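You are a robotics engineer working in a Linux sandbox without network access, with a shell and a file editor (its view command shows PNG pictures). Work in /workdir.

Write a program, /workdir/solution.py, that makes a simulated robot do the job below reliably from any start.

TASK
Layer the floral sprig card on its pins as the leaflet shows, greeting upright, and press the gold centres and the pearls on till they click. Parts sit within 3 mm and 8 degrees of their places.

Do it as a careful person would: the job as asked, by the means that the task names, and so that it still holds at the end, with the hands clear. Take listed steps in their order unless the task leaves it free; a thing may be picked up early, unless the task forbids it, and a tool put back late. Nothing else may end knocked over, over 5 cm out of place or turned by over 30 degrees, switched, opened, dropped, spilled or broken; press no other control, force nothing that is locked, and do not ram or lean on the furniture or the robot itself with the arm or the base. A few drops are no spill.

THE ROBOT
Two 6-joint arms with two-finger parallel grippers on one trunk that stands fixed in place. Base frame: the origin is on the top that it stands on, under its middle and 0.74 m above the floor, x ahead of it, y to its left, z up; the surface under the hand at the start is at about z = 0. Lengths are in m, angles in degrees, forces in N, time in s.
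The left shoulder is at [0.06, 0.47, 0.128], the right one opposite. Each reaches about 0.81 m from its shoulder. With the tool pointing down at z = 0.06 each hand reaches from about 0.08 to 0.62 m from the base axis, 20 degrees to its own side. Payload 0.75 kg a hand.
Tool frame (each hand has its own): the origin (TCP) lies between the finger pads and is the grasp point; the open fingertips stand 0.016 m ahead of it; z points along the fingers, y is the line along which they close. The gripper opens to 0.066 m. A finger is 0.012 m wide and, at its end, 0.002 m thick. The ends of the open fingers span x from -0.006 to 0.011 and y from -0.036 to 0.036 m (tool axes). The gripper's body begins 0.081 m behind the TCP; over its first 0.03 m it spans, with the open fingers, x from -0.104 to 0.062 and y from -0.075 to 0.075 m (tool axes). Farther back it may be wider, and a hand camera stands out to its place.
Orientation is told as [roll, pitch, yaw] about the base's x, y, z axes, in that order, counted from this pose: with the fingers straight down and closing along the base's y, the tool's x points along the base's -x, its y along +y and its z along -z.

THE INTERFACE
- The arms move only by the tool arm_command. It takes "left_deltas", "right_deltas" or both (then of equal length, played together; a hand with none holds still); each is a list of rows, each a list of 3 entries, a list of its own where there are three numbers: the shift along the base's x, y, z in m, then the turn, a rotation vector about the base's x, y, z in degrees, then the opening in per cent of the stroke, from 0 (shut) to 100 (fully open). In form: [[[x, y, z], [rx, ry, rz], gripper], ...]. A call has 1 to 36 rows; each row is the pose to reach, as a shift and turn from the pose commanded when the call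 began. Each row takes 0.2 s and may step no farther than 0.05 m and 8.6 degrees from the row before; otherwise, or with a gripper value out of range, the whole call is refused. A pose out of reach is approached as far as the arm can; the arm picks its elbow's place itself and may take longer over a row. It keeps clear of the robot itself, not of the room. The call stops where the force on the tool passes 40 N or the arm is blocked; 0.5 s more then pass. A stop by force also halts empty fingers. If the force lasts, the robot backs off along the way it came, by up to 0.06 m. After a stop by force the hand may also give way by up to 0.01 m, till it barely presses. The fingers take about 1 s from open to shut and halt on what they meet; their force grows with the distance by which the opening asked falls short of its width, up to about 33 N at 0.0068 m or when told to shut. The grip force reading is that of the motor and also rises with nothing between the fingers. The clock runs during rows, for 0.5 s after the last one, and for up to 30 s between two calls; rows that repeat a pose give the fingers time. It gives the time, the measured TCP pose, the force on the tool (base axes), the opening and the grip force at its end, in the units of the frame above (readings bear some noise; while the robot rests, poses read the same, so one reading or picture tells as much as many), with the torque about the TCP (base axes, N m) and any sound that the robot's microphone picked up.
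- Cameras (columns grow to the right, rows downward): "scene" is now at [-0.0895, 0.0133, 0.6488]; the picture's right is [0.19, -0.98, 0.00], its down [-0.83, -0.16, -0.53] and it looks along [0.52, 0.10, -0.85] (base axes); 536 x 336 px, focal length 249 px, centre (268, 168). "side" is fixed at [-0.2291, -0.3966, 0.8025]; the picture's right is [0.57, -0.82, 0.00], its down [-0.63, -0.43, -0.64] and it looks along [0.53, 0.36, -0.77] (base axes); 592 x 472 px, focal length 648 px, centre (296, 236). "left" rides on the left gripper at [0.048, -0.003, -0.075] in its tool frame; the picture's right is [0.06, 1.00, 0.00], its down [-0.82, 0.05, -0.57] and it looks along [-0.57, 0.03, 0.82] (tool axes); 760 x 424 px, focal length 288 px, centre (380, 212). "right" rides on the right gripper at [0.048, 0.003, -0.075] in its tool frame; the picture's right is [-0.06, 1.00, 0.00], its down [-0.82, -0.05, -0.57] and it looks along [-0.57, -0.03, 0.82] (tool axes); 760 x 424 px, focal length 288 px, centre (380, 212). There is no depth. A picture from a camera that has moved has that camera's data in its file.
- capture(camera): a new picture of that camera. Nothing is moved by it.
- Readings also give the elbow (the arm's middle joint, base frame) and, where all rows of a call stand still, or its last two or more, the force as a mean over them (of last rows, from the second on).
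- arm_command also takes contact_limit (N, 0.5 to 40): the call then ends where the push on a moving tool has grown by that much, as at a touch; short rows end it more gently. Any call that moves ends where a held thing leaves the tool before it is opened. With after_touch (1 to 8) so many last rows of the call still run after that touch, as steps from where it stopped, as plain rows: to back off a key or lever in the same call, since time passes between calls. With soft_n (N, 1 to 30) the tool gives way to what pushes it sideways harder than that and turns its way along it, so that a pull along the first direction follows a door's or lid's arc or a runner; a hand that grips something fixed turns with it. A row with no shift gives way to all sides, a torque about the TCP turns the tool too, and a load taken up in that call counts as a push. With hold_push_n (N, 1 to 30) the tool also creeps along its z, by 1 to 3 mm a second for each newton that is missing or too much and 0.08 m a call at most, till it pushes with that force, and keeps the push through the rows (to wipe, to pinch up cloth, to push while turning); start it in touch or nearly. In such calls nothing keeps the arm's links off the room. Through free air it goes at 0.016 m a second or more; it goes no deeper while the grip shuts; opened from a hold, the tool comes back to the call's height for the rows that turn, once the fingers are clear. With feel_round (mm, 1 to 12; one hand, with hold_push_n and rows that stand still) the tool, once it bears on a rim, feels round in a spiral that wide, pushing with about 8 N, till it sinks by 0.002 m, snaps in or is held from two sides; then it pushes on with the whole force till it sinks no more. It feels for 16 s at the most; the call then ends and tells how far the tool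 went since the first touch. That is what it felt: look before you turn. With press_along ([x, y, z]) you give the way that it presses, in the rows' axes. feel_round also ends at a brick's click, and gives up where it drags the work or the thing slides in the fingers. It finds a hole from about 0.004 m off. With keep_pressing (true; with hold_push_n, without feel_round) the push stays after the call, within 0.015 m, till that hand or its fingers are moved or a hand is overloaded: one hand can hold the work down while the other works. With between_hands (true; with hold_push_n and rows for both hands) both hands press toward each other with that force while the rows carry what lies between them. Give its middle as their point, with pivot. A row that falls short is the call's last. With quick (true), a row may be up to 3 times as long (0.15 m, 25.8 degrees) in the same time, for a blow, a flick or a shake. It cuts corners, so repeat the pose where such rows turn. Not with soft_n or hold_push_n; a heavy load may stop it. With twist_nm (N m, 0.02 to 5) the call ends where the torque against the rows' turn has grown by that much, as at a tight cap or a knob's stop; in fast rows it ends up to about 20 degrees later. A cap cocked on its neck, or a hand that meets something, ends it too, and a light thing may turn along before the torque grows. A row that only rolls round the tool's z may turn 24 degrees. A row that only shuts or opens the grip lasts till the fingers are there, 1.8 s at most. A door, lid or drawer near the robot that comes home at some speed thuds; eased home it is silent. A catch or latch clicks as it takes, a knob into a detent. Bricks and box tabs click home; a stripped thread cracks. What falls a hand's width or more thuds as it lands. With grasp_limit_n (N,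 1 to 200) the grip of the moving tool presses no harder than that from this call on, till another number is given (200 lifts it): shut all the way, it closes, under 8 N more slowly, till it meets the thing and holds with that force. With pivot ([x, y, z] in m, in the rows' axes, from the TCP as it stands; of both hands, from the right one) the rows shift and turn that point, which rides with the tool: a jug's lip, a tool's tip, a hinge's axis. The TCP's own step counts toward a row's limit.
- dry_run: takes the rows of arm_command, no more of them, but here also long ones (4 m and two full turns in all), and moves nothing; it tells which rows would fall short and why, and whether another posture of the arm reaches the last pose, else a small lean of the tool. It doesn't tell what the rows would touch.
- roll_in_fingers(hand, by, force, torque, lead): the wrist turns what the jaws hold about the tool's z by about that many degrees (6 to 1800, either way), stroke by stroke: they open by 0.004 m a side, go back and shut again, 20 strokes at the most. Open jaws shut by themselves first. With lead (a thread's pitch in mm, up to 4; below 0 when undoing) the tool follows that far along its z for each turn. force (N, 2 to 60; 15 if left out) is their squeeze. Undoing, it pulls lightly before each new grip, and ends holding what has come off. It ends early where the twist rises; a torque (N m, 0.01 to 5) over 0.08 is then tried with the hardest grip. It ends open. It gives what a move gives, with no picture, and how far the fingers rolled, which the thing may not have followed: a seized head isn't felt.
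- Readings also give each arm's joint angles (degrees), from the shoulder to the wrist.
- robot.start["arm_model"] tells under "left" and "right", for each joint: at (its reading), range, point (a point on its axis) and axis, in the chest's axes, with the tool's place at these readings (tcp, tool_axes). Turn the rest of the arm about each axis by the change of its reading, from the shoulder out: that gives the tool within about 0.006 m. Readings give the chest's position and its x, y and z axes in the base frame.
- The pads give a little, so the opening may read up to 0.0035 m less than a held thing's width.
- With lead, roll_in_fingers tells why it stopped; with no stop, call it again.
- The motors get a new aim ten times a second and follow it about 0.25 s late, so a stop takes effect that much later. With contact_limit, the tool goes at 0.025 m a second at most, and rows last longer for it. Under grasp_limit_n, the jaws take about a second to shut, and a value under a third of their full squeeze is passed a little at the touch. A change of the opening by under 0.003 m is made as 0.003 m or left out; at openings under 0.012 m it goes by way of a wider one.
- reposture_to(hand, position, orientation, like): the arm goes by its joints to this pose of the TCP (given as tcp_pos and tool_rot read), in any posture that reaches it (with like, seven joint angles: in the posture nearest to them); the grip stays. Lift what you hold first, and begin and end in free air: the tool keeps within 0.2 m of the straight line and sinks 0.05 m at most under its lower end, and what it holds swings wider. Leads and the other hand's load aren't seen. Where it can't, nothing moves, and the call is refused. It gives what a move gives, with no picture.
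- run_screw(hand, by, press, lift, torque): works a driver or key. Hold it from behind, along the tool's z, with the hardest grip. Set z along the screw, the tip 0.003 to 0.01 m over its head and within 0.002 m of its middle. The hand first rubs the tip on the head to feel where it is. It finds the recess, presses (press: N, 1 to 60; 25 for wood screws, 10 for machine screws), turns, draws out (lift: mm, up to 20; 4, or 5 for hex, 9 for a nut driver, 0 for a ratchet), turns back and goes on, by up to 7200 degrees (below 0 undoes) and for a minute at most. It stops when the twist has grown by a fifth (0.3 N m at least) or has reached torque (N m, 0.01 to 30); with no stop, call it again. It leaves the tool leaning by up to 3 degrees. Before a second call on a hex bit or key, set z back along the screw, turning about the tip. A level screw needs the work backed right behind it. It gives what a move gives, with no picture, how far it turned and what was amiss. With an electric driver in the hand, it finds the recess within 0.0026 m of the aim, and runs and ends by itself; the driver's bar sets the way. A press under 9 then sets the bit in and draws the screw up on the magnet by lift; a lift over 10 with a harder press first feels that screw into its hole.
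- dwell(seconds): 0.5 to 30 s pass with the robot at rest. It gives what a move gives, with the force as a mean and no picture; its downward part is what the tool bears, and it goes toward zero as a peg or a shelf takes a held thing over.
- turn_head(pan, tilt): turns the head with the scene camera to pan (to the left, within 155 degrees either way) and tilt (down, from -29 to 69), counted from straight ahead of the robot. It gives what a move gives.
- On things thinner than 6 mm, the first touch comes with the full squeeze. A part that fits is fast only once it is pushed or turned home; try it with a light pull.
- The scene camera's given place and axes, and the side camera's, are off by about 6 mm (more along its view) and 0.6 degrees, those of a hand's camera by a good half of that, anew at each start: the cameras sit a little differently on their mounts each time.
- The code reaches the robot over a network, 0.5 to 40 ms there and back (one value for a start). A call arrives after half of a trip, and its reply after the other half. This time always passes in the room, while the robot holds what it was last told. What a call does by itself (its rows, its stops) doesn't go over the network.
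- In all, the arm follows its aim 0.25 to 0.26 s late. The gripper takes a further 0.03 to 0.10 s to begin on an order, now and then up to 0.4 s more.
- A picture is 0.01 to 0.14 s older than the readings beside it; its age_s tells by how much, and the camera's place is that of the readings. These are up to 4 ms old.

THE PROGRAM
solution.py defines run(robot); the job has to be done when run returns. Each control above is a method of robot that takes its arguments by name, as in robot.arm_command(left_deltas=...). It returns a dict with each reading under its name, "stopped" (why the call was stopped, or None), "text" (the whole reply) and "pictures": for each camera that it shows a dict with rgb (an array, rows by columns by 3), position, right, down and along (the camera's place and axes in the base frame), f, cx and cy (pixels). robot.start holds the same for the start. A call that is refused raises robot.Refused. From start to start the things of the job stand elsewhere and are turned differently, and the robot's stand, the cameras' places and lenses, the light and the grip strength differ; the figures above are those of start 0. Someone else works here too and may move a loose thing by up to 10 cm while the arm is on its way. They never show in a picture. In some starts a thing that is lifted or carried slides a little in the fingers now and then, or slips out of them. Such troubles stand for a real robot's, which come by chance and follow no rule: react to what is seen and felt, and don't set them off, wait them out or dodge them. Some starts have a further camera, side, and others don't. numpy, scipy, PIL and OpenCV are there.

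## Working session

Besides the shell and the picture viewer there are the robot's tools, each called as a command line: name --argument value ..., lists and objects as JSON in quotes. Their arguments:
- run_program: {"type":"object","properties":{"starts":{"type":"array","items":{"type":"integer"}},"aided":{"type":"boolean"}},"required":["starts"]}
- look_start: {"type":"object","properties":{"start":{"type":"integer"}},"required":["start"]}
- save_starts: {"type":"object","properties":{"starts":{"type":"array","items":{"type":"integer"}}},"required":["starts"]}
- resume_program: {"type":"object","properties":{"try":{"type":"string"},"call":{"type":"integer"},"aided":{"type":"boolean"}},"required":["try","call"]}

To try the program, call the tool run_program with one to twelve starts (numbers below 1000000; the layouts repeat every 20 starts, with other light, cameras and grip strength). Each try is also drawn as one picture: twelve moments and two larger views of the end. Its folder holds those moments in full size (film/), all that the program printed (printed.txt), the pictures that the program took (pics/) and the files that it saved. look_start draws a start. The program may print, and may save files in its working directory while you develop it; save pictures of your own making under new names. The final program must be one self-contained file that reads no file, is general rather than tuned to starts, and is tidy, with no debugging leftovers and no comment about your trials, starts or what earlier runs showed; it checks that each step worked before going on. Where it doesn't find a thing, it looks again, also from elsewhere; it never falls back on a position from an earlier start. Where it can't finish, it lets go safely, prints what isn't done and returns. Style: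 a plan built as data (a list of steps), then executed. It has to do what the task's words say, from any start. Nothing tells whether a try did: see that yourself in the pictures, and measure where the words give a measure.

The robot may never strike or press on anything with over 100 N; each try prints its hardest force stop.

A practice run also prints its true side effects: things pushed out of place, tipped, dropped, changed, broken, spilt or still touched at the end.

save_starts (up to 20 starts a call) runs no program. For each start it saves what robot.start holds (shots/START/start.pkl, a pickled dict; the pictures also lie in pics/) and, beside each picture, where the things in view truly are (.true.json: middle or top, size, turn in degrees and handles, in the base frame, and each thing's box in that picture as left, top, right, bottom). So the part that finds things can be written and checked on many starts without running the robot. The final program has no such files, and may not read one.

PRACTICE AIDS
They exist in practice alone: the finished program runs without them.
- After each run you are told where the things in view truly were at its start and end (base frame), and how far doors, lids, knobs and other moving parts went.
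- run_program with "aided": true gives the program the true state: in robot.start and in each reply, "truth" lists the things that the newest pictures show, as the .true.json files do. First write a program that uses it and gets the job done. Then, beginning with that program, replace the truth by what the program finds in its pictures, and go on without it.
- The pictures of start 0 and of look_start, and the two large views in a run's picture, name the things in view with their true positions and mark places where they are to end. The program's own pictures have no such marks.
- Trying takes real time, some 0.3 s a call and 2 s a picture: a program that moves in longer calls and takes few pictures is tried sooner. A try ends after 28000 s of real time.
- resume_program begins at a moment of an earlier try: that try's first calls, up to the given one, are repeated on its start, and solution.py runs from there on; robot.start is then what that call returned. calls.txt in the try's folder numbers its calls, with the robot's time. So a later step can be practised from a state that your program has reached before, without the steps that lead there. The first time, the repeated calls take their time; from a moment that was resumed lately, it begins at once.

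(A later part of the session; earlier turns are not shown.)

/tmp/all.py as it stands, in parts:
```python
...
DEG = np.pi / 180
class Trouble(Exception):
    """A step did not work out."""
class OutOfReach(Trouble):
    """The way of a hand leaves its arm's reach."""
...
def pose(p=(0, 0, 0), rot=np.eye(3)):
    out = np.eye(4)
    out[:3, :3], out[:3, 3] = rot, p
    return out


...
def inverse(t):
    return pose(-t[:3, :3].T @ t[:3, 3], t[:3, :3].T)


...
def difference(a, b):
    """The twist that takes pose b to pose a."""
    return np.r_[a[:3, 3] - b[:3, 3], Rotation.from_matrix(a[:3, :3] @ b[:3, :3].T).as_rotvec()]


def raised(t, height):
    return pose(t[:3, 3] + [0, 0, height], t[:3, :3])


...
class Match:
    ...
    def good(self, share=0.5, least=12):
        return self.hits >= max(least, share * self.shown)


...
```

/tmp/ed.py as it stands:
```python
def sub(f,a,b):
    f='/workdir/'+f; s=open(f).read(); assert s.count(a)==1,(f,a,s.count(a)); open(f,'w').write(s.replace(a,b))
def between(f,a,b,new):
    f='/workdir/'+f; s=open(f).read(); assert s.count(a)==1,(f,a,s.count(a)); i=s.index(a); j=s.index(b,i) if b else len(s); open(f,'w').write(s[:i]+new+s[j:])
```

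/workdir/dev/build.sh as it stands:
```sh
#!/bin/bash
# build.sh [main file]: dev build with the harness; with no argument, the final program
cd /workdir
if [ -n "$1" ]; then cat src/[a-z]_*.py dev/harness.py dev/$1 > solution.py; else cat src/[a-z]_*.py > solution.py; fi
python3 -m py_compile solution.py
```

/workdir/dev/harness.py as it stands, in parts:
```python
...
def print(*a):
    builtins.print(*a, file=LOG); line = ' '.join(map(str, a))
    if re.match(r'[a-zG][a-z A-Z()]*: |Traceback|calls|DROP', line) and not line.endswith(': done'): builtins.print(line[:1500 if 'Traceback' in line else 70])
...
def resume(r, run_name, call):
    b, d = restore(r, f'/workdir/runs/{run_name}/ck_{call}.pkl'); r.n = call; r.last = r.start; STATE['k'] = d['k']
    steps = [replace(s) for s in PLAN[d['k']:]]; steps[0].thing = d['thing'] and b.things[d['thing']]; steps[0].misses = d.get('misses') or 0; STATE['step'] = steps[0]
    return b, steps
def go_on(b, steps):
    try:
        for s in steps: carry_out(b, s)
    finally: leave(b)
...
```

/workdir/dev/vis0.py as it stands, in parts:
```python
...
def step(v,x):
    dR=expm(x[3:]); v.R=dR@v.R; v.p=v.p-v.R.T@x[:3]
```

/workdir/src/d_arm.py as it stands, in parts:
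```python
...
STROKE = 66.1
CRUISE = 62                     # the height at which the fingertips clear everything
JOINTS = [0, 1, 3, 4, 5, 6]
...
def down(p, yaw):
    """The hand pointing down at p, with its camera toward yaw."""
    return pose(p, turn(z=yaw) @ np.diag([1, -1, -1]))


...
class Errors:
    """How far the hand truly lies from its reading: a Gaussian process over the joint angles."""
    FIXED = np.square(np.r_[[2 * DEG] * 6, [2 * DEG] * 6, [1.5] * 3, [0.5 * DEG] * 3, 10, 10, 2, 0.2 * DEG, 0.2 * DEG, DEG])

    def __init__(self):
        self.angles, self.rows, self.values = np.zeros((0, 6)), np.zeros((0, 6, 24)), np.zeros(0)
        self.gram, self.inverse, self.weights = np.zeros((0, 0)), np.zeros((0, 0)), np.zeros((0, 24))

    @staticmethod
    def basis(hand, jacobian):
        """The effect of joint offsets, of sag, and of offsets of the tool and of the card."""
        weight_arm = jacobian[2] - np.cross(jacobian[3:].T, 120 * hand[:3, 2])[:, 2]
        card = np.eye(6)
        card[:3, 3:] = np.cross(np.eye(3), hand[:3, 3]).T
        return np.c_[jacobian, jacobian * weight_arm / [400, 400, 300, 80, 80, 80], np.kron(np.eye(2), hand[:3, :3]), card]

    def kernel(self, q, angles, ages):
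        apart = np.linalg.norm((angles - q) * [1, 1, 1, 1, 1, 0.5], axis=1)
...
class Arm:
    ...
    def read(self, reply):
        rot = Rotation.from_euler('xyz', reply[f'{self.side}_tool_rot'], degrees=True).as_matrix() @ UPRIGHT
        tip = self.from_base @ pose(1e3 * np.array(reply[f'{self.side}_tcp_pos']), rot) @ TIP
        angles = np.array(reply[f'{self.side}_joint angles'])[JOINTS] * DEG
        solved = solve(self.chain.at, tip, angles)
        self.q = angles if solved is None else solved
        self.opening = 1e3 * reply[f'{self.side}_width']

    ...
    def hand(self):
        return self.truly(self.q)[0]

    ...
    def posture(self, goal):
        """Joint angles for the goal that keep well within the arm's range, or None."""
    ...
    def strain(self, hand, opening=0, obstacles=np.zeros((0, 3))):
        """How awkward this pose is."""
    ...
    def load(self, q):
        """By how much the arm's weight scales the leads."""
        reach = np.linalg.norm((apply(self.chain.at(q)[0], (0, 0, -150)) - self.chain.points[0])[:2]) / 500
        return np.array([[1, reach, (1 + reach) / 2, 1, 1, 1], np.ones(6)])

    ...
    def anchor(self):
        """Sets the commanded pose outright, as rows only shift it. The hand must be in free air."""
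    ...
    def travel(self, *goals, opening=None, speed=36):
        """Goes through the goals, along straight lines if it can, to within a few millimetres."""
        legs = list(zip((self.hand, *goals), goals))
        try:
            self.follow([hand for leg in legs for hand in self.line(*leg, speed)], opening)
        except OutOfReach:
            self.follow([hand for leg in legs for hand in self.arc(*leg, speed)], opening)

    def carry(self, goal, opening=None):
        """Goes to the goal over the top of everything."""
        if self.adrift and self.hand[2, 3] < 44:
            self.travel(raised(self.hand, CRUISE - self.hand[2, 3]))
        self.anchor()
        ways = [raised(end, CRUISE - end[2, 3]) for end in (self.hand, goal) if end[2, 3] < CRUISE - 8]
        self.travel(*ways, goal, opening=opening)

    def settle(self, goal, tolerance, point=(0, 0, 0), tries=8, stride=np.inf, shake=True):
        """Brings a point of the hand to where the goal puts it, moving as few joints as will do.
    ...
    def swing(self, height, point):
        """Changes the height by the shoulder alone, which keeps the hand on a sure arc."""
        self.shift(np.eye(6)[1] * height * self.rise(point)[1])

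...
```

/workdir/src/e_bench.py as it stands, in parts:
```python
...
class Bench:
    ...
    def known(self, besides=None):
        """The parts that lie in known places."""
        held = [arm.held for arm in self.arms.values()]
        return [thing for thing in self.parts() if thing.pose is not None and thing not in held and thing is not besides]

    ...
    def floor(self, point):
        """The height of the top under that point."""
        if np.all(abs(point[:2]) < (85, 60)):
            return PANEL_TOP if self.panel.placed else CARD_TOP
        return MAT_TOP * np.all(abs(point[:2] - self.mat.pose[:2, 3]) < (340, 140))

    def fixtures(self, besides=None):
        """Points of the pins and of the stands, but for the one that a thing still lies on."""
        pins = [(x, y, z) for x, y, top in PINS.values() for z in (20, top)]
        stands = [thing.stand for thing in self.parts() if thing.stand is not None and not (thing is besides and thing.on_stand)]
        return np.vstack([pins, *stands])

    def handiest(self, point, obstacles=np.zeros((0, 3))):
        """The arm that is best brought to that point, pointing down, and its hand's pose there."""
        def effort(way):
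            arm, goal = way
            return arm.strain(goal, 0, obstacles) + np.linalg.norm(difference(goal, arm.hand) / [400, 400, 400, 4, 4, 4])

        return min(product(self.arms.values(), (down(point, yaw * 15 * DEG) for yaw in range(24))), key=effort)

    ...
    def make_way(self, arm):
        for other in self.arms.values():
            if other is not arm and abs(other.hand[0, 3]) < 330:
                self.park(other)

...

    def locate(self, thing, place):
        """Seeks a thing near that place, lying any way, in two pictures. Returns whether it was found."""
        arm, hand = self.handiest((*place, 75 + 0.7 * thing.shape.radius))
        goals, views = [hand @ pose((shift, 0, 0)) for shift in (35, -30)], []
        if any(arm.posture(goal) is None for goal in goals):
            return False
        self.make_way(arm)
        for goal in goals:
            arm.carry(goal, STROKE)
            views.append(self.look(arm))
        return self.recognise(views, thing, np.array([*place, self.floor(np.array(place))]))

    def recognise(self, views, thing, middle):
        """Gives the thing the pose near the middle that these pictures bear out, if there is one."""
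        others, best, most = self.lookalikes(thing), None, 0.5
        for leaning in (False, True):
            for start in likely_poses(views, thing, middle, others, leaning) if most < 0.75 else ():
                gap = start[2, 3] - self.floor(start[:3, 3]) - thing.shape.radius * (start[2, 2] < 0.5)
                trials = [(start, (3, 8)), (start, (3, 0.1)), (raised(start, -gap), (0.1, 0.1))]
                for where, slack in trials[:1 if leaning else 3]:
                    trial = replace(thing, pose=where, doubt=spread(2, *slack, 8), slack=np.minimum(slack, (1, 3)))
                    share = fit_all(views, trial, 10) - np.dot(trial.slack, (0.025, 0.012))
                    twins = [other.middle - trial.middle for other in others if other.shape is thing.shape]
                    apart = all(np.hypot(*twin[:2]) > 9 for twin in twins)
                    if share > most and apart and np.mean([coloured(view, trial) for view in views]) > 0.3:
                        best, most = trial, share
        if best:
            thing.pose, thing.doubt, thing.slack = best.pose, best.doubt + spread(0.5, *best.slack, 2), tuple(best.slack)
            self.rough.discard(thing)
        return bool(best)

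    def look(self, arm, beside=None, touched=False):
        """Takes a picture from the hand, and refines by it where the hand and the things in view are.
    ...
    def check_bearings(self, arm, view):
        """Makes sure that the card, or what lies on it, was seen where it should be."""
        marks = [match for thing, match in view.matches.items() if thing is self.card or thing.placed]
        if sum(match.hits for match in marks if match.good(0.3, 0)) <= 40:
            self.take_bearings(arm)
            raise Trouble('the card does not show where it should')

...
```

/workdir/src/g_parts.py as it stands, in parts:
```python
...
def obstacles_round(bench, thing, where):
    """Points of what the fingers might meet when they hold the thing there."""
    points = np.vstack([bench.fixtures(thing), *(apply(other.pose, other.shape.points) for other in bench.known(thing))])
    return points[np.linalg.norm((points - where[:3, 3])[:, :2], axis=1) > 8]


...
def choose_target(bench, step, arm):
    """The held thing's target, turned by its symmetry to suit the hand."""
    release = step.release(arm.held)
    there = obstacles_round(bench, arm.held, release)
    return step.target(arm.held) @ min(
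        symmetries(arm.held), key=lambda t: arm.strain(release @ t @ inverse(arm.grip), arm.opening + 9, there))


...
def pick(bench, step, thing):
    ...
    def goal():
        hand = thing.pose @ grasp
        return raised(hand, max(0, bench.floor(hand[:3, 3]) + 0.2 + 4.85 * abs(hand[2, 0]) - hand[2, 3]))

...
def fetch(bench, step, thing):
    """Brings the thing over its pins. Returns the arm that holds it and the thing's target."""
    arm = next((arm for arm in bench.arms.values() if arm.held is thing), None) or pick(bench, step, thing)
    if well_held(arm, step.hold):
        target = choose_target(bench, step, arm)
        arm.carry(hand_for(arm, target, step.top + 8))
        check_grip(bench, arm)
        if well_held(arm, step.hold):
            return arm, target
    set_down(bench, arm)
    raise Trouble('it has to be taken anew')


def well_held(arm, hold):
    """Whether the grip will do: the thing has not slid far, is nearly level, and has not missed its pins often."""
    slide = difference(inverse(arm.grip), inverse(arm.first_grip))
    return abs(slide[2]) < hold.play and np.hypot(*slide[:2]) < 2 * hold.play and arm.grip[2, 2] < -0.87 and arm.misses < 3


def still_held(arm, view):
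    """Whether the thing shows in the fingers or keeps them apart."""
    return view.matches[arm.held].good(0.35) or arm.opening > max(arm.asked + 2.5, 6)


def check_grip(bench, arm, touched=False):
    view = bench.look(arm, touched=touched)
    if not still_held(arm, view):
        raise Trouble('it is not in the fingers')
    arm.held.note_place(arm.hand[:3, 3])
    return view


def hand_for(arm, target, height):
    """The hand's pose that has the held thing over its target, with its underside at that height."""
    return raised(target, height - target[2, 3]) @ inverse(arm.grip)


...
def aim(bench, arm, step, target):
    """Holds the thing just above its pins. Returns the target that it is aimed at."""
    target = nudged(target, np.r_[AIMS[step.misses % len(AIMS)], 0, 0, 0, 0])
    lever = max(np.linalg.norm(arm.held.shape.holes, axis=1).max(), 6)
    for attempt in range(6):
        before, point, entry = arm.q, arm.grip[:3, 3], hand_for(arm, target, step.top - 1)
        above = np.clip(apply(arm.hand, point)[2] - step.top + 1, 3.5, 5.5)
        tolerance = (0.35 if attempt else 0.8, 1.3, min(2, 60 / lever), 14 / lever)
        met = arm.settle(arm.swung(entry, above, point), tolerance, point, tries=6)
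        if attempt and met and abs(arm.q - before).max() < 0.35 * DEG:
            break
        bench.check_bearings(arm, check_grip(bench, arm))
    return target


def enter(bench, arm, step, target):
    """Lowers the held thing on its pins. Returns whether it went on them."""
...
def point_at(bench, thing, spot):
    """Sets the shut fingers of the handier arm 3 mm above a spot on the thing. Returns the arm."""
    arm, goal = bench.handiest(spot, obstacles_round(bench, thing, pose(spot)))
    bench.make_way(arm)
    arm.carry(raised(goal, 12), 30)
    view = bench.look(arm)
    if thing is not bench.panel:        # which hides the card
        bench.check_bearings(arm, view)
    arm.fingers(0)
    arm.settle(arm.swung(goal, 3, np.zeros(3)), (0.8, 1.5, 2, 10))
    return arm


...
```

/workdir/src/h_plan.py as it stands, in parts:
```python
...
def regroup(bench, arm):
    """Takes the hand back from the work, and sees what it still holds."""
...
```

```bash
cd /workdir; sed -n '/DROP small/,$p' runs/055_start74/log.txt | cut -c1-200 | head -70
```

```text
DROP small pink [-41.   5.  45.]
small pink (pink pin): staged
  TROUBLE truth []
CHECKPOINT 329 step 8 clock 428.9
  look 80 call 330 r at [-40.   5.  45.] innov [ 0.06  0.24 -0.06] hits 443 / 512 grip [-1.3   1.01  4.05] is [-41.04   4.09  40.69] [ 0.1 -0.2 35.4] 14 63
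  settle True xy [0.  1.6 0.6] z [6.  3.8 1.5] rot [-0.4 -0.4 -0.2] F [-10.   3.  -4.]
CHECKPOINT 332 step 8 clock 430.9
  look 81 call 335 r at [-43.   2.  49.] innov [-0.46 -1.    0.78] hits 244 / 401 grip [-1.3   1.01  4.05] is [-43.18   3.55  44.81] [  -0.1   -0.2 -107.8] 6 32
small pink (pink pin): it is not in the fingers
  TROUBLE truth []
CHECKPOINT 335 step 8 clock 439.0
  look 82 call 336 r at [-43.   2.  49.] innov [-0.04  0.02 -0.06] hits 246 / 398 grip [-1.3   1.01  4.05] is [-43.21   3.57  44.75] [  -0.1   -0.2 -107.8] 9 31
CHECKPOINT 336 step 8 clock 439.0
  look 83 call 339 r at [-42. -31.  88.] innov [-0.01  0.11  0.02] hits 526 / 896
  look 84 call 341 r at [-42.  32.  86.] innov [ 0.07 -0.33 -0.21] hits 569 / 867
   locate small pink [-43.   4.] True [-39.4  -1.1  28.6] up [ 0.38 -0.44  0.82] yaw 16 (1, 3) truth [] cpu 11
 grasp small pink left at [-39.4  -1.1  28.6] yaw -38 lean 0 width 31.4
  look 85 call 345 l at [-40.  -1.  68.] innov [-1.02  1.44 -0.05] hits 396 / 622
   examine small pink True 56 65 moved [-0.  0. -0.] to [-39.7  -1.1  28.7] [31.7 14.5 20. ]
  look 86 call 348 l at [-39.  -4.  37.] innov [-0.18  0.26  0.67] hits 390 / 644
  settle False xy [1.  0.5] z [-5.8  1.7] rot [ 0.4 -0.4  0.1] F [ 0. -0.  2.]
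  settle True xy [0.5 0.8] z [1.7 0.1] rot [ 0.4 -0.4 -0. ] F [14.  1. -4.]
  squeezed (6, -34.71017959159227) opening 28.7 pinch 6.1
  settle True xy [0.  0.2 0.3 0.9] z [10.8  7.8  6.2  1. ] rot [-0.2  0.8 -0.3] F [11.  1. -5.]
  look 87 call 358 l at [-38.  -4.  63.] innov [ 0.19 -0.14  0.33] hits 423 / 758 grip [-0.93 -0.67  3.79] is [-39.69  -1.32  60.9 ] [30.7 15.6 20.3] 62 71
  look 88 call 361 l at [-42.   7.  48.] innov [-1.79  1.3  -0.23] hits 463 / 660 grip [-1.08 -0.68  3.96] is [-43.74   6.9   44.35] [  0.9   0.2 108.3] 63 71
  settle True xy [2.3 1.9 1.  0.8 0.6] z [-4.3 -0.7 -0.4 -0.9 -0.9] rot [ 0.8  0.5 -0.6] F [ 6.  1. -2.]
  look 89 call 366 l at [-41.   5.  45.] innov [-0.26 -0.24  0.04] hits 457 / 658 grip [-1.18 -0.67  4.06] is [-42.13   4.41  40.86] [ -0.7   1.2 108.8] 56 71
  settle True xy [0.9 0.2 0.3] z [-0.9 -1.4  0. ] rot [ 1.   0.4 -0.7] F [0. 1. 2.]
  look 90 call 370 l at [-43.   5.  36.] innov [-0.18  0.33  0.  ] hits 444 / 635 grip [-1.07 -0.69  3.86] is [-44.12   4.68  32.12] [  1.4   0.8 108.5] 58 71
  look 91 call 372 l at [-43.   5.  35.] innov [ 0.32 -0.02 -0.23] hits 433 / 630 grip [-1.08 -0.73  3.55] is [-43.96   4.77  31.41] [  2.    0.9 108.6] 53 71
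  look 92 call 374 l at [-43.   5.  31.] innov [ 0.41 -0.39  0.4 ] hits 418 / 621 grip [-1.18 -0.73  3.89] is [-44.28   4.27  26.88] [  2.2   0.8 108.4] 55 71
  settle True xy [0.  1.  1.3] z [ 6.   2.9 -0.7] rot [-0.   0.1 -0.1] F [ 9.  2. -4.]
   examine small pink True 54 65 moved [-0.7 -0.1 -0.9] to [-43.7   4.9  24.7] [ -0.5  -0.  107.9]
  look 93 call 380 l at [-45.   4.  64.] innov [ 0.44 -0.46  0.23] hits 497 / 807
PLACED small pink [-0.7 -0.1 -0.9] -0.1 truth []
small pink (pink pin): done
CHECKPOINT 380 step 9 clock 512.1
 grasp small orange right at [144.9 135.4  21. ] yaw -54 lean 0 width 27.2
   examine pearl 2 True 72 72 moved [-0.6 -0.   0. ] to [ 91.2 171.9   9. ] [-0.   0.  -2.9]
  look 94 call 384 r at [143. 135.  60.] innov [0.29 0.04 0.02] hits 343 / 367
   examine small orange True 62 65 moved [-0. -0.  0.] to [144.9 135.3  21. ] [0. 0. 0.]
  look 95 call 387 r at [144. 135.  30.] innov [-0.3   0.13 -0.05] hits 259 / 268
  settle False xy [0.3 1.4] z [-5.7  0.2] rot [ 0.6  0.5 -0.1] F [ 0. -1.  3.]
  settle True xy [1.4 0.5] z [0.2 0.9] rot [ 0.5  0.3 -0.1] F [-4.  4.  2.]
  squeezed (6, -38.86554043277684) opening 25.5 pinch 5.6
  settle True xy [0.  0.8 1.4 0.8] z [ 8.   5.7  3.7 -0.6] rot [-0.1 -0.3 -0.1] F [-8.  8. -4.]
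  look 96 call 396 r at [148. 131.  51.] innov [-0.12  0.16  0.15] hits 308 / 338 grip [-1.66 -0.76  2.39] is [147.37 133.12  48.63] [ 1.3  1.4 -0.5] 61 71
  look 97 call 398 r at [ 1. 17. 46.] innov [ 0.19 -0.73  0.05] hits 576 / 773 grip [-1.72 -0.7   2.54] is [ 1.59 18.9  43.26] [ -0.1  -0.1 -17.7] 53 71
  settle True xy [2.5 0.9 0.2] z [-3.3  3.1  1.2] rot [-0.1  0.8 -0.3] F [-14.   6.  -2.]
  look 98 call 401 r at [ 1. 19. 41.] innov [-0.15 -0.06 -0.11] hits 555 / 760 grip [-1.76 -0.7   2.65] is [ 1.17 21.2  38.63] [  0.6   0.  -17.7] 49 71
  settle True xy [0.2] z [-0.] rot [-0.3  0.6 -0.3] F [-14.   6.  -2.]
  look 99 call 403 r at [ 2. 19. 35.] innov [-0.21 -0.03  0.06] hits 544 / 728 grip [-2.06 -0.69  2.76] is [ 2.22 21.06 31.9 ] [  2.1   2.3 -17.4] 54 71
  look 100 call 405 r at [ 2. 19. 34.] innov [ 0.19 -0.04 -0.09] hits 539 / 727 grip [-2.14 -0.65  2.81] is [ 2.05 21.16 31.35] [  2.3   3.  -17.3] 51 71
  settle True xy [0.  0.5 1.3] z [6.  3.6 1.6] rot [ 0.  -0.1  0. ] F [-7.  3. -6.]
   examine small orange True 57 65 moved [ 0.2 -0.4 -0.3] to [ 2.2 20.6 25.3] [  0.2   0.3 -17.9]
  look 101 call 411 r at [ 4. 19. 64.] innov [-0.2  -0.23 -0.28] hits 759 / 966
PLACED small orange [ 0.2 -0.4 -0.3] 0.1 truth []
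small orange (orange pin): done
CHECKPOINT 411 step 10 clock 553.6
 grasp small yellow right at [144.8  47.4  21. ] yaw -54 lean 0 width 23.9
  look 102 call 413 r at [145.  48.  61.] innov [-0.07 -0.04 -0.38] hits 355 / 389
   examine small yellow True 65 65 moved [-0. -0.  0.] to [144.7  47.4  21. ] [0.  0.  0.1]
  look 103 call 416 r at [143.  47.  31.] innov [-0.17  0.04 -0.15] hits 227 / 273
  settle True xy [1.2 0.4] z [-6.5  0.7] rot [ 0.3  0.4 -0.2] F [ 3. -1.  2.]
  squeezed (6, -42.23475192562918) opening 22.4 pinch 5.9
  settle True xy [0.  0.3 0.6 0.5] z [ 8.   4.4  3.  -0.4] rot [-0.2 -0.6 -0.1] F [-8.  5. -4.]
  look 104 call 425 r at [145.  46.  51.] innov [-0.15  0.25 -0.02] hits 294 / 342 grip [-0.32 -0.53  2.62] is [144.91  46.97  48.87] [ 0.5  0.8 -0.5] 61 69
  look 105 call 427 r at [45.  6. 46.] innov [ 0.11 -0.25  0.15] hits 508 / 590 grip [-0.41 -0.51  2.71] is [45.37  6.37 43.75] [-0.3 -0.2  0. ] 53 69
  settle True xy [2.1 0.3] z [-3.8  0.3] rot [ 0.2  1.2 -0.2] F [-3.  2.  4.]
```

```bash
cd /workdir; cp -r src /tmp/src_v10; cat > /tmp/e1.py <<'E'
exec(open('/tmp/ed.py').read())
sub('src/g_parts.py','''    """Whether the thing shows in the fingers or keeps them apart."""
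    return view.matches[arm.held].good(0.35) or arm.opening > max(arm.asked + 2.5, 6)
''','''    """Whether the thing keeps the fingers apart or, where they stop short anyway, shows between them."""
    return arm.opening > 7.5 and (arm.opening > arm.asked + 2.5 or view.matches[arm.held].good(0.35))
''')
sub('src/g_parts.py','''    if well_held(arm, step.hold):
        target = choose_target(bench, step, arm)
        arm.carry(hand_for(arm, target, step.top + 8))
        check_grip(bench, arm)
        if well_held(arm, step.hold):
            return arm, target
''','''    target = choose_target(bench, step, arm)
    if well_held(arm, step, target):
        arm.carry(hand_for(arm, target, step.top + 8))
        check_grip(bench, arm)
        if well_held(arm, step, target):
            return arm, target
''')
between('src/g_parts.py','def well_held(','def still_held(','''def well_held(arm, step, target):
    """Whether the grip will do: the thing has not slid or leant far, can reach its pins, and has not missed them often."""
    slide, play = difference(inverse(arm.grip), inverse(arm.first_grip)), step.hold.play
    return (abs(slide[2]) < play and np.hypot(*slide[:2]) < 2 * play and arm.grip[2, 2] < -0.87 and arm.misses < 3
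            and arm.posture(hand_for(arm, target, step.top + 8)) is not None)


''')
sub('src/g_parts.py','''        bench.check_bearings(arm, check_grip(bench, arm))
    return target
''','''        bench.check_bearings(arm, check_grip(bench, arm))
        if not well_held(arm, step, target):
            raise Trouble('it has slid in the fingers')
    return target
''')
sub('src/g_parts.py','''        return raised(hand, max(0, bench.floor(hand[:3, 3]) + 0.2''','''        return raised(hand, max(0, bench.footing(thing, hand[:3, 3]) + 0.2''')
sub('src/g_parts.py','''    arm, goal = bench.handiest(spot, obstacles_round(bench, thing, pose(spot)))
''','''    arm, (goal,) = bench.handiest(spot, obstacles_round(bench, thing, pose(spot)))
''')
sub('src/e_bench.py','''    def fixtures(self''','''    def footing(self, thing, point):
        """How low the fingertips may go there to take the thing, without stirring the layers that it lies on."""
        layers = [other.summit + 0.6 for other in self.known(thing) if other.placed and other.summit < thing.summit - 2.6
                  and np.linalg.norm((other.pose - thing.pose)[:2, 3]) < 15]
        return max([self.floor(point), *layers])

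    def fixtures(self''')
between('src/e_bench.py','    def handiest(','    @staticmethod\n    def park','''    def handiest(self, point, obstacles=np.zeros((0, 3)), shifts=(0,)):
        """The arm that is best brought to that point, pointing down, and its poses at these shifts toward its camera."""
        def effort(way):
            arm, goals = way
            return arm.strain(goals[0], 0, obstacles) + np.linalg.norm(difference(goals[0], arm.hand) / [400, 400, 400, 4, 4, 4])

        poses = [[down(point, yaw * 15 * DEG) @ pose((shift, 0, 0)) for shift in shifts] for yaw in range(24)]
        for arm, goals in sorted(product(self.arms.values(), poses), key=effort):
            if all(arm.posture(goal) is not None for goal in goals):
                return arm, goals
        raise OutOfReach(f'neither arm can reach {np.round(point)}')

''')
between('src/e_bench.py','    def locate(','    def recognise(','''    def locate(self, thing, place):
        """Seeks a thing near that place, lying any way, in two pictures. Returns whether it was found."""
        for shifts in ((35, -30), (90, 30)):
            try:
                arm, goals = self.handiest((*place, 75 + 0.7 * thing.shape.radius), shifts=shifts)
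            except OutOfReach:
                continue
            self.make_way(arm)
            views = []
            for goal in goals:
                arm.carry(goal, STROKE)
                views.append(self.look(arm))
            return self.recognise(views, thing, np.array([*place, self.floor(np.array(place))]))
        return False

''')
sub('src/d_arm.py','''            self.travel(raised(self.hand, CRUISE - self.hand[2, 3]))
        self.anchor()
''','''            try:
                self.travel(raised(self.hand, CRUISE - self.hand[2, 3]))
            except OutOfReach:
                self.swing(CRUISE - self.hand[2, 3], np.zeros(3))
        self.anchor()
''')
E
python3 /tmp/e1.py; cat /tmp/ed.py; diff -r /tmp/src_v10 src | head -120; grep -nE 'CHECKPOINT|DROP|^[a-z ]+(\(.*\))?: ' runs/055_start70/log.txt | tail -12 | cut -c1-150;  grep -nE 'CHECKPOINT|DROP|^[a-z ]+(\(.*\))?: |locate|grasp ' runs/055_start72/log.txt | sed -n '/DROP small/,$p' | cut -c1-170 | head -60
```

```text
def sub(f,a,b):
    f='/workdir/'+f; s=open(f).read(); assert s.count(a)==1,(f,a,s.count(a)); open(f,'w').write(s.replace(a,b))
def between(f,a,b,new):
    f='/workdir/'+f; s=open(f).read(); assert s.count(a)==1,(f,a,s.count(a)); i=s.index(a); j=s.index(b,i) if b else len(s); open(f,'w').write(s[:i]+new+s[j:])
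diff -r /tmp/src_v10/d_arm.py src/d_arm.py
312c312,315
<             self.travel(raised(self.hand, CRUISE - self.hand[2, 3]))
---
>             try:
>                 self.travel(raised(self.hand, CRUISE - self.hand[2, 3]))
>             except OutOfReach:
>                 self.swing(CRUISE - self.hand[2, 3], np.zeros(3))
diff -r /tmp/src_v10/e_bench.py src/e_bench.py
49a50,55
>     def footing(self, thing, point):
>         """How low the fingertips may go there to take the thing, without stirring the layers that it lies on."""
>         layers = [other.summit + 0.6 for other in self.known(thing) if other.placed and other.summit < thing.summit - 2.6
>                   and np.linalg.norm((other.pose - thing.pose)[:2, 3]) < 15]
>         return max([self.floor(point), *layers])
> 
56,57c62,63
<     def handiest(self, point, obstacles=np.zeros((0, 3))):
<         """The arm that is best brought to that point, pointing down, and its hand's pose there."""
---
>     def handiest(self, point, obstacles=np.zeros((0, 3)), shifts=(0,)):
>         """The arm that is best brought to that point, pointing down, and its poses at these shifts toward its camera."""
59,60c65,66
<             arm, goal = way
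<             return arm.strain(goal, 0, obstacles) + np.linalg.norm(difference(goal, arm.hand) / [400, 400, 400, 4, 4, 4])
---
>             arm, goals = way
>             return arm.strain(goals[0], 0, obstacles) + np.linalg.norm(difference(goals[0], arm.hand) / [400, 400, 400, 4, 4, 4])
62c68,72
<         return min(product(self.arms.values(), (down(point, yaw * 15 * DEG) for yaw in range(24))), key=effort)
---
>         poses = [[down(point, yaw * 15 * DEG) @ pose((shift, 0, 0)) for shift in shifts] for yaw in range(24)]
>         for arm, goals in sorted(product(self.arms.values(), poses), key=effort):
>             if all(arm.posture(goal) is not None for goal in goals):
>                 return arm, goals
>         raise OutOfReach(f'neither arm can reach {np.round(point)}')
186,194c196,207
<         arm, hand = self.handiest((*place, 75 + 0.7 * thing.shape.radius))
<         goals, views = [hand @ pose((shift, 0, 0)) for shift in (35, -30)], []
<         if any(arm.posture(goal) is None for goal in goals):
<             return False
<         self.make_way(arm)
<         for goal in goals:
<             arm.carry(goal, STROKE)
<             views.append(self.look(arm))
<         return self.recognise(views, thing, np.array([*place, self.floor(np.array(place))]))
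---
>         for shifts in ((35, -30), (90, 30)):
>             try:
>                 arm, goals = self.handiest((*place, 75 + 0.7 * thing.shape.radius), shifts=shifts)
>             except OutOfReach:
>                 continue
>             self.make_way(arm)
>             views = []
>             for goal in goals:
>                 arm.carry(goal, STROKE)
>                 views.append(self.look(arm))
>             return self.recognise(views, thing, np.array([*place, self.floor(np.array(place))]))
>         return False
diff -r /tmp/src_v10/g_parts.py src/g_parts.py
97c97
<         return raised(hand, max(0, bench.floor(hand[:3, 3]) + 0.2 + 4.85 * abs(hand[2, 0]) - hand[2, 3]))
---
>         return raised(hand, max(0, bench.footing(thing, hand[:3, 3]) + 0.2 + 4.85 * abs(hand[2, 0]) - hand[2, 3]))
161,162c161,162
<     if well_held(arm, step.hold):
<         target = choose_target(bench, step, arm)
---
>     target = choose_target(bench, step, arm)
>     if well_held(arm, step, target):
165c165
<         if well_held(arm, step.hold):
---
>         if well_held(arm, step, target):
171,174c171,175
< def well_held(arm, hold):
<     """Whether the grip will do: the thing has not slid far, is nearly level, and has not missed its pins often."""
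<     slide = difference(inverse(arm.grip), inverse(arm.first_grip))
<     return abs(slide[2]) < hold.play and np.hypot(*slide[:2]) < 2 * hold.play and arm.grip[2, 2] < -0.87 and arm.misses < 3
---
> def well_held(arm, step, target):
>     """Whether the grip will do: the thing has not slid or leant far, can reach its pins, and has not missed them often."""
>     slide, play = difference(inverse(arm.grip), inverse(arm.first_grip)), step.hold.play
>     return (abs(slide[2]) < play and np.hypot(*slide[:2]) < 2 * play and arm.grip[2, 2] < -0.87 and arm.misses < 3
>             and arm.posture(hand_for(arm, target, step.top + 8)) is not None)
178,179c179,180
<     """Whether the thing shows in the fingers or keeps them apart."""
<     return view.matches[arm.held].good(0.35) or arm.opening > max(arm.asked + 2.5, 6)
---
>     """Whether the thing keeps the fingers apart or, where they stop short anyway, shows between them."""
>     return arm.opening > 7.5 and (arm.opening > arm.asked + 2.5 or view.matches[arm.held].good(0.35))
213a215,216
>         if not well_held(arm, step, target):
>             raise Trouble('it has slid in the fingers')
281c284
<     arm, goal = bench.handiest(spot, obstacles_round(bench, thing, pose(spot)))
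---
>     arm, (goal,) = bench.handiest(spot, obstacles_round(bench, thing, pose(spot)))
368:centre (orange pin): done
369:CHECKPOINT 575 step 13 clock 730.1
397:centre (yellow pin): done
398:CHECKPOINT 627 step 14 clock 793.9
406:DROP banner [  0. 159.  50.]
407:banner: staged
409:CHECKPOINT 639 step 14 clock 809.1
411:CHECKPOINT 640 step 14 clock 809.1
424:banner: it was not found
426:CHECKPOINT 671 step 14 clock 897.9
427:CHECKPOINT 671 step 14 clock 897.9
440:banner: it was not found
254:DROP small pink [-44.   6.  46.]
255:small pink (pink pin): staged
257:CHECKPOINT 381 step 8 clock 568.8
260:CHECKPOINT 383 step 8 clock 569.8
263:small pink (pink pin): it is not in the fingers
265:CHECKPOINT 388 step 8 clock 579.6
268:CHECKPOINT 395 step 8 clock 585.6
271:   locate small pink [ 50. 105.] False truth [] cpu 10
274:   locate small pink [-42.   7.] True [-43.1   4.9  24.5] up [ 0. -0.  1.] yaw 36 (1.0, 0.1) truth [] cpu 2
276:small pink (pink pin): done
277:CHECKPOINT 405 step 9 clock 605.5
278: grasp small orange right at [144.7 135.3  21. ] yaw -54 lean 0 width 27.2
287:DROP small orange [ 2. 20. 45.]
288:small orange (orange pin): staged
290:CHECKPOINT 423 step 9 clock 630.8
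293:CHECKPOINT 426 step 9 clock 632.8
295:small orange (orange pin): it is not in the fingers
297:CHECKPOINT 430 step 9 clock 642.2
299:CHECKPOINT 431 step 9 clock 642.2
302:small orange (orange pin): it is not in the fingers
304:CHECKPOINT 436 step 9 clock 658.9
307:CHECKPOINT 445 step 9 clock 666.9
310:   locate small orange [ 59. 105.] False truth [] cpu 9
313:   locate small orange [-1. 23.] True [ 2.4 20.8 24.9] up [ 0. -0.  1.] yaw 60 (1.0, 0.1) truth [] cpu 2
314: grasp small orange left at [ 2.4 20.8 24.9] yaw -138 lean 0 width 27.2
330:small orange (orange pin): it missed its pins
332:CHECKPOINT 494 step 9 clock 739.2
335:CHECKPOINT 498 step 9 clock 742.4
338:small orange (orange pin): the left arm was stopped: stopped in row 11 (left hand): the held thing left the tool; the commanded pose is now the measured one
340:CHECKPOINT 503 step 9 clock 767.3
344:CHECKPOINT 514 step 9 clock 777.0
347:   locate small orange [-50. 105.] True [-45.8  96.3   2.7] up [-0. -0.  1.] yaw 25 (1.0, 0.1) truth [] cpu 11
348: grasp small orange left at [-45.8  96.3   2.7] yaw -173 lean 0 width 27.2
370:small orange (orange pin): done
371:CHECKPOINT 558 step 10 clock 835.5
372: grasp small yellow right at [144.4  46.7  21. ] yaw -18 lean 0 width 23.9
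391:small yellow (yellow pin): done
392:CHECKPOINT 592 step 11 clock 881.1
393: grasp centre 3 left at [-102.2  171.3    9. ] yaw -163 lean 0 width 12.5
401:DROP centre 3 [-102.  172.   40.]
402:centre (pink pin): staged
404:CHECKPOINT 607 step 11 clock 909.6
407:CHECKPOINT 611 step 11 clock 913.0
410:   locate centre 3 [-100.  173.] True [-102.4  172.    10.7] up [-0.  0.  1.] yaw -4 (1.0, 0.1) truth [] cpu 4
411: grasp centre 3 left at [-102.4  172.    10.7] yaw 176 lean 0 width 12.5
435:centre (pink pin): done
436:CHECKPOINT 661 step 12 clock 978.2
437: grasp centre 1 left at [-205.9  166.6    9. ] yaw -163 lean 0 width 12.5
454:centre (orange pin): it missed its pins
456:CHECKPOINT 693 step 12 clock 1013.2
459:CHECKPOINT 696 step 12 clock 1015.4
478:centre (orange pin): it missed its pins
480:CHECKPOINT 739 step 12 clock 1062.8
483:CHECKPOINT 741 step 12 clock 1064.2
487:centre (orange pin): it has to be taken anew
489:CHECKPOINT 753 step 12 clock 1080.1
491:CHECKPOINT 755 step 12 clock 1082.3
496:   locate centre 1 [-40. 105.] True [-38.4 103.7   9.1] up [-0.  0.  1.] yaw -2 (0.1, 0.1) truth [] cpu 3
497: grasp centre 1 left at [-38.4 103.7   9.1] yaw -142 lean 0 width 12.5
515:centre (orange pin): it missed its pins
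```

```bash
cd /workdir; cat > dev/resany.py <<'E'
CANDS = [('055_start76', 89, 2), ('055_start70', 640, 3), ('055_start74', 336, 3), ('055_start72', 430, 3)]
def main(r):
    def gap(c):
        d = pickle.load(open(f'/workdir/runs/{c[0]}/ck_{c[1]}.pkl', 'rb'))
        return sum(abs(d['arms'][s]['q'] - np.array(r.start[f'{s}_joint angles'])[JOINTS] * DEG).sum() for s in ('left', 'right'))
    c = min(CANDS, key=gap); print('RESUME', c, gap(c))
    b, steps = resume(r, c[0], c[1])
    for arm in b.arms.values():
        with suppress(Trouble): regroup(b, arm)
    go_on(b, steps[:c[2]])
E
dev/build.sh resany.py; python3 dev/lint.py
```

```text
undefined self in top
unused globals set()
unused attrs set()
unknown attrs set()
lines 2007 long []
```

resume_program --try "055_start76" --call 89

```text
start 76: the program ran to its end; ended at 223 s after 68 calls; force stops 0; side effects: none; picture: runs/056_start76/film.png
truly, at the start (base frame, m): inked panel middle [0.198, 0.22, 0.024], turned -90.0 degrees; sprig stem middle [0.325, 0.223, 0.023], turned -90.0 degrees; leaf pair middle [0.343, -0.305, 0.022], turned -90.0 degrees; large pink blossom middle [0.255, -0.227, 0.026], turned -90.0 degrees; small pink blossom middle [0.167, -0.156, 0.025], turned -90.0 degrees; leaf pair middle [0.255, -0.305, 0.022], turned -90.0 degrees; large orange blossom middle [0.167, -0.227, 0.026], turned -90.0 degrees; small orange blossom middle [0.343, -0.156, 0.025], turned -90.0 degrees; leaf pair middle [0.167, -0.305, 0.022], turned -90.0 degrees; large yellow blossom middle [0.343, -0.227, 0.026], turned -90.0 degrees; small yellow blossom middle [0.255, -0.156, 0.025], turned -90.0 degrees; greeting banner middle [0.366, -0.01, 0.025], turned -90.0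 degrees; gold flower centre middle [0.31, 0.09, 0.016], turned -90.0 degrees; gold flower centre middle [0.366, -0.097, 0.016], turned -68.0 degrees; gold flower centre middle [0.33, -0.065, 0.016], turned 107.0 degrees; white pearl middle [0.362, 0.055, 0.015], turned 96.0 degrees
truly, at the end (base frame, m): inked panel middle [0.208, -0.009, 0.015], turned -90.0 degrees; sprig stem middle [0.208, -0.009, 0.018], turned -90.0 degrees; leaf pair middle [0.213, 0.033, 0.02], turned -161.0 degrees; large pink blossom middle [0.255, -0.227, 0.026], turned -90.0 degrees; small pink blossom middle [0.167, -0.156, 0.025], turned -90.0 degrees; leaf pair middle [0.255, -0.305, 0.022], turned -90.0 degrees; large orange blossom middle [0.167, -0.227, 0.026], turned -90.0 degrees; small orange blossom middle [0.343, -0.156, 0.025], turned -90.0 degrees; leaf pair middle [0.167, -0.305, 0.022], turned -90.0 degrees; large yellow blossom middle [0.343, -0.227, 0.026], turned -90.0 degrees; small yellow blossom middle [0.255, -0.156, 0.025], turned -90.0 degrees; greeting banner middle [0.366, -0.01, 0.025], turned -90.0 degrees; gold flower centre middle [0.31, 0.09, 0.016], turned -90.0 degrees; gold flower centre middle [0.366, -0.097, 0.016], turned -68.0 degrees; gold flower centre middle [0.33, -0.065, 0.016], turned 107.0 degrees; white pearl middle [0.362, 0.055, 0.015], turned 96.0 degrees
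calls 157 pics 19 real 126 cpu 4
```

resume_program --try "055_start70" --call 640

```text
start 70: the program ran to its end; ended at 981 s after 131 calls; force stops 0; side effects: none; picture: runs/057_start70/film.png
truly, at the start (base frame, m): inked panel middle [0.248, 0.22, 0.024], turned -90.0 degrees; sprig stem middle [0.375, 0.223, 0.023], turned -90.0 degrees; leaf pair middle [0.393, -0.305, 0.022], turned -90.0 degrees; large pink blossom middle [0.305, -0.227, 0.026], turned -90.0 degrees; small pink blossom middle [0.217, -0.156, 0.025], turned -90.0 degrees; leaf pair middle [0.305, -0.305, 0.022], turned -90.0 degrees; large orange blossom middle [0.217, -0.227, 0.026], turned -90.0 degrees; small orange blossom middle [0.393, -0.156, 0.025], turned -90.0 degrees; leaf pair middle [0.217, -0.305, 0.022], turned -90.0 degrees; large yellow blossom middle [0.393, -0.227, 0.026], turned -90.0 degrees; small yellow blossom middle [0.305, -0.156, 0.025], turned -90.0 degrees; greeting banner middle [0.416, -0.01, 0.025], turned -90.0 degrees; gold flower centre middle [0.392, -0.11, 0.016], turned 36.0 degrees; gold flower centre middle [0.36, 0.04, 0.016], turned -90.0 degrees; gold flower centre middle [0.353, -0.048, 0.016], turned 127.0 degrees; white pearl middle [0.411, 0.084, 0.015], turned 68.0 degrees
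truly, at the end (base frame, m): inked panel middle [0.257, -0.011, 0.015], turned -90.0 degrees; sprig stem middle [0.258, -0.01, 0.018], turned -90.0 degrees; leaf pair middle [0.262, 0.032, 0.02], turned -162.0 degrees; large pink blossom middle [0.264, 0.032, 0.026], turned -20.0 degrees; small pink blossom middle [0.263, 0.033, 0.029], turned 16.0 degrees; leaf pair middle [0.278, -0.013, 0.02], turned 172.0 degrees; large orange blossom middle [0.279, -0.014, 0.026], turned -73.0 degrees; small orange blossom middle [0.278, -0.013, 0.029], turned -109.0 degrees; leaf pair middle [0.265, -0.056, 0.02], turned 156.0 degrees; large yellow blossom middle [0.266, -0.057, 0.026], turned -56.0 degrees; small yellow blossom middle [0.265, -0.057, 0.029], turned -90.0 degrees; greeting banner middle [0.215, -0.011, 0.019], turned -90.0 degrees; gold flower centre middle [0.262, 0.033, 0.036], turned 39.0 degrees; gold flower centre middle [0.278, -0.012, 0.036], turned -69.0 degrees; gold flower centre middle [0.265, -0.056, 0.036], turned 129.0 degrees; white pearl middle [0.215, 0.031, 0.027], turned 51.0 degrees
calls 771 pics 27 real 268 cpu 10
```

resume_program --try "055_start74" --call 336

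```text
start 74: the program ran to its end; ended at 591 s after 112 calls; force stops 0; side effects: none; picture: runs/058_start74/film.png
truly, at the start (base frame, m): inked panel middle [0.198, 0.22, 0.024], turned -90.0 degrees; sprig stem middle [0.325, 0.223, 0.023], turned -90.0 degrees; leaf pair middle [0.343, -0.305, 0.022], turned -90.0 degrees; large pink blossom middle [0.255, -0.227, 0.026], turned -90.0 degrees; small pink blossom middle [0.167, -0.156, 0.025], turned -90.0 degrees; leaf pair middle [0.255, -0.305, 0.022], turned -90.0 degrees; large orange blossom middle [0.167, -0.227, 0.026], turned -90.0 degrees; small orange blossom middle [0.343, -0.156, 0.025], turned -90.0 degrees; leaf pair middle [0.167, -0.305, 0.022], turned -90.0 degrees; large yellow blossom middle [0.343, -0.227, 0.026], turned -90.0 degrees; small yellow blossom middle [0.255, -0.156, 0.025], turned -90.0 degrees; greeting banner middle [0.366, -0.01, 0.025], turned -90.0 degrees; gold flower centre middle [0.373, 0.109, 0.016], turned 24.0 degrees; gold flower centre middle [0.31, 0.04, 0.016], turned -90.0 degrees; gold flower centre middle [0.386, -0.205, 0.016], turned -161.0 degrees; white pearl middle [0.379, -0.102, 0.015], turned 106.0 degrees
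truly, at the end (base frame, m): inked panel middle [0.207, -0.01, 0.015], turned -90.0 degrees; sprig stem middle [0.208, -0.009, 0.018], turned -90.0 degrees; leaf pair middle [0.213, 0.034, 0.02], turned -172.0 degrees; large pink blossom middle [0.213, 0.032, 0.026], turned -107.0 degrees; small pink blossom middle [0.213, 0.033, 0.029], turned -52.0 degrees; leaf pair middle [0.228, -0.012, 0.02], turned 171.0 degrees; large orange blossom middle [0.228, -0.013, 0.026], turned -72.0 degrees; small orange blossom middle [0.228, -0.013, 0.029], turned -107.0 degrees; leaf pair middle [0.215, -0.056, 0.02], turned -25.0 degrees; large yellow blossom middle [0.216, -0.057, 0.026], turned -57.0 degrees; small yellow blossom middle [0.215, -0.057, 0.029], turned -91.0 degrees; greeting banner middle [0.366, -0.01, 0.025], turned -90.0 degrees; gold flower centre middle [0.373, 0.109, 0.016], turned 24.0 degrees; gold flower centre middle [0.31, 0.04, 0.016], turned -90.0 degrees; gold flower centre middle [0.386, -0.205, 0.016], turned -161.0 degrees; white pearl middle [0.379, -0.102, 0.015], turned 106.0 degrees
calls 448 pics 29 real 284 cpu 18
```

resume_program --try "055_start72" --call 430

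```text
start 72: the program ran to its end; ended at 923 s after 207 calls; force stops 0; side effects: none; picture: runs/059_start72/film.png
truly, at the start (base frame, m): inked panel middle [0.198, 0.22, 0.024], turned -90.0 degrees; sprig stem middle [0.325, 0.223, 0.023], turned -90.0 degrees; leaf pair middle [0.343, -0.305, 0.022], turned -90.0 degrees; large pink blossom middle [0.255, -0.227, 0.026], turned -90.0 degrees; small pink blossom middle [0.167, -0.156, 0.025], turned -90.0 degrees; leaf pair middle [0.255, -0.305, 0.022], turned -90.0 degrees; large orange blossom middle [0.167, -0.227, 0.026], turned -90.0 degrees; small orange blossom middle [0.343, -0.156, 0.025], turned -90.0 degrees; leaf pair middle [0.167, -0.305, 0.022], turned -90.0 degrees; large yellow blossom middle [0.343, -0.227, 0.026], turned -90.0 degrees; small yellow blossom middle [0.255, -0.156, 0.025], turned -90.0 degrees; greeting banner middle [0.366, -0.01, 0.025], turned -90.0 degrees; gold flower centre middle [0.374, 0.195, 0.016], turned -47.0 degrees; gold flower centre middle [0.379, 0.091, 0.016], turned 177.0 degrees; gold flower centre middle [0.31, -0.01, 0.016], turned -90.0 degrees; white pearl middle [0.386, -0.22, 0.015], turned 177.0 degrees
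truly, at the end (base frame, m): inked panel middle [0.207, -0.01, 0.015], turned -90.0 degrees; sprig stem middle [0.208, -0.009, 0.018], turned -90.0 degrees; leaf pair middle [0.212, 0.032, 0.02], turned -163.0 degrees; large pink blossom middle [0.212, 0.031, 0.026], turned -90.0 degrees; small pink blossom middle [0.213, 0.032, 0.029], turned -54.0 degrees; leaf pair middle [0.229, -0.012, 0.02], turned 169.0 degrees; large orange blossom middle [0.229, -0.013, 0.026], turned -75.0 degrees; small orange blossom middle [0.229, -0.012, 0.029], turned 35.0 degrees; leaf pair middle [0.215, -0.057, 0.02], turned -26.0 degrees; large yellow blossom middle [0.216, -0.057, 0.026], turned -54.0 degrees; small yellow blossom middle [0.216, -0.056, 0.029], turned 54.0 degrees; greeting banner middle [0.366, -0.01, 0.025], turned -90.0 degrees; gold flower centre middle [0.374, 0.195, 0.016], turned -47.0 degrees; gold flower centre middle [0.212, 0.032, 0.036], turned 142.0 degrees; gold flower centre middle [0.31, -0.01, 0.016], turned -90.0 degrees; white pearl middle [0.386, -0.22, 0.015], turned 177.0 degrees
small orange (orange pin): the fingers missed it, or tipped it
small orange (orange pin): the right arm was stopped: stopped in row 2
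small orange (orange pin): the right arm was stopped: stopped in row 5
calls 637 pics 45 real 619 cpu 20
```

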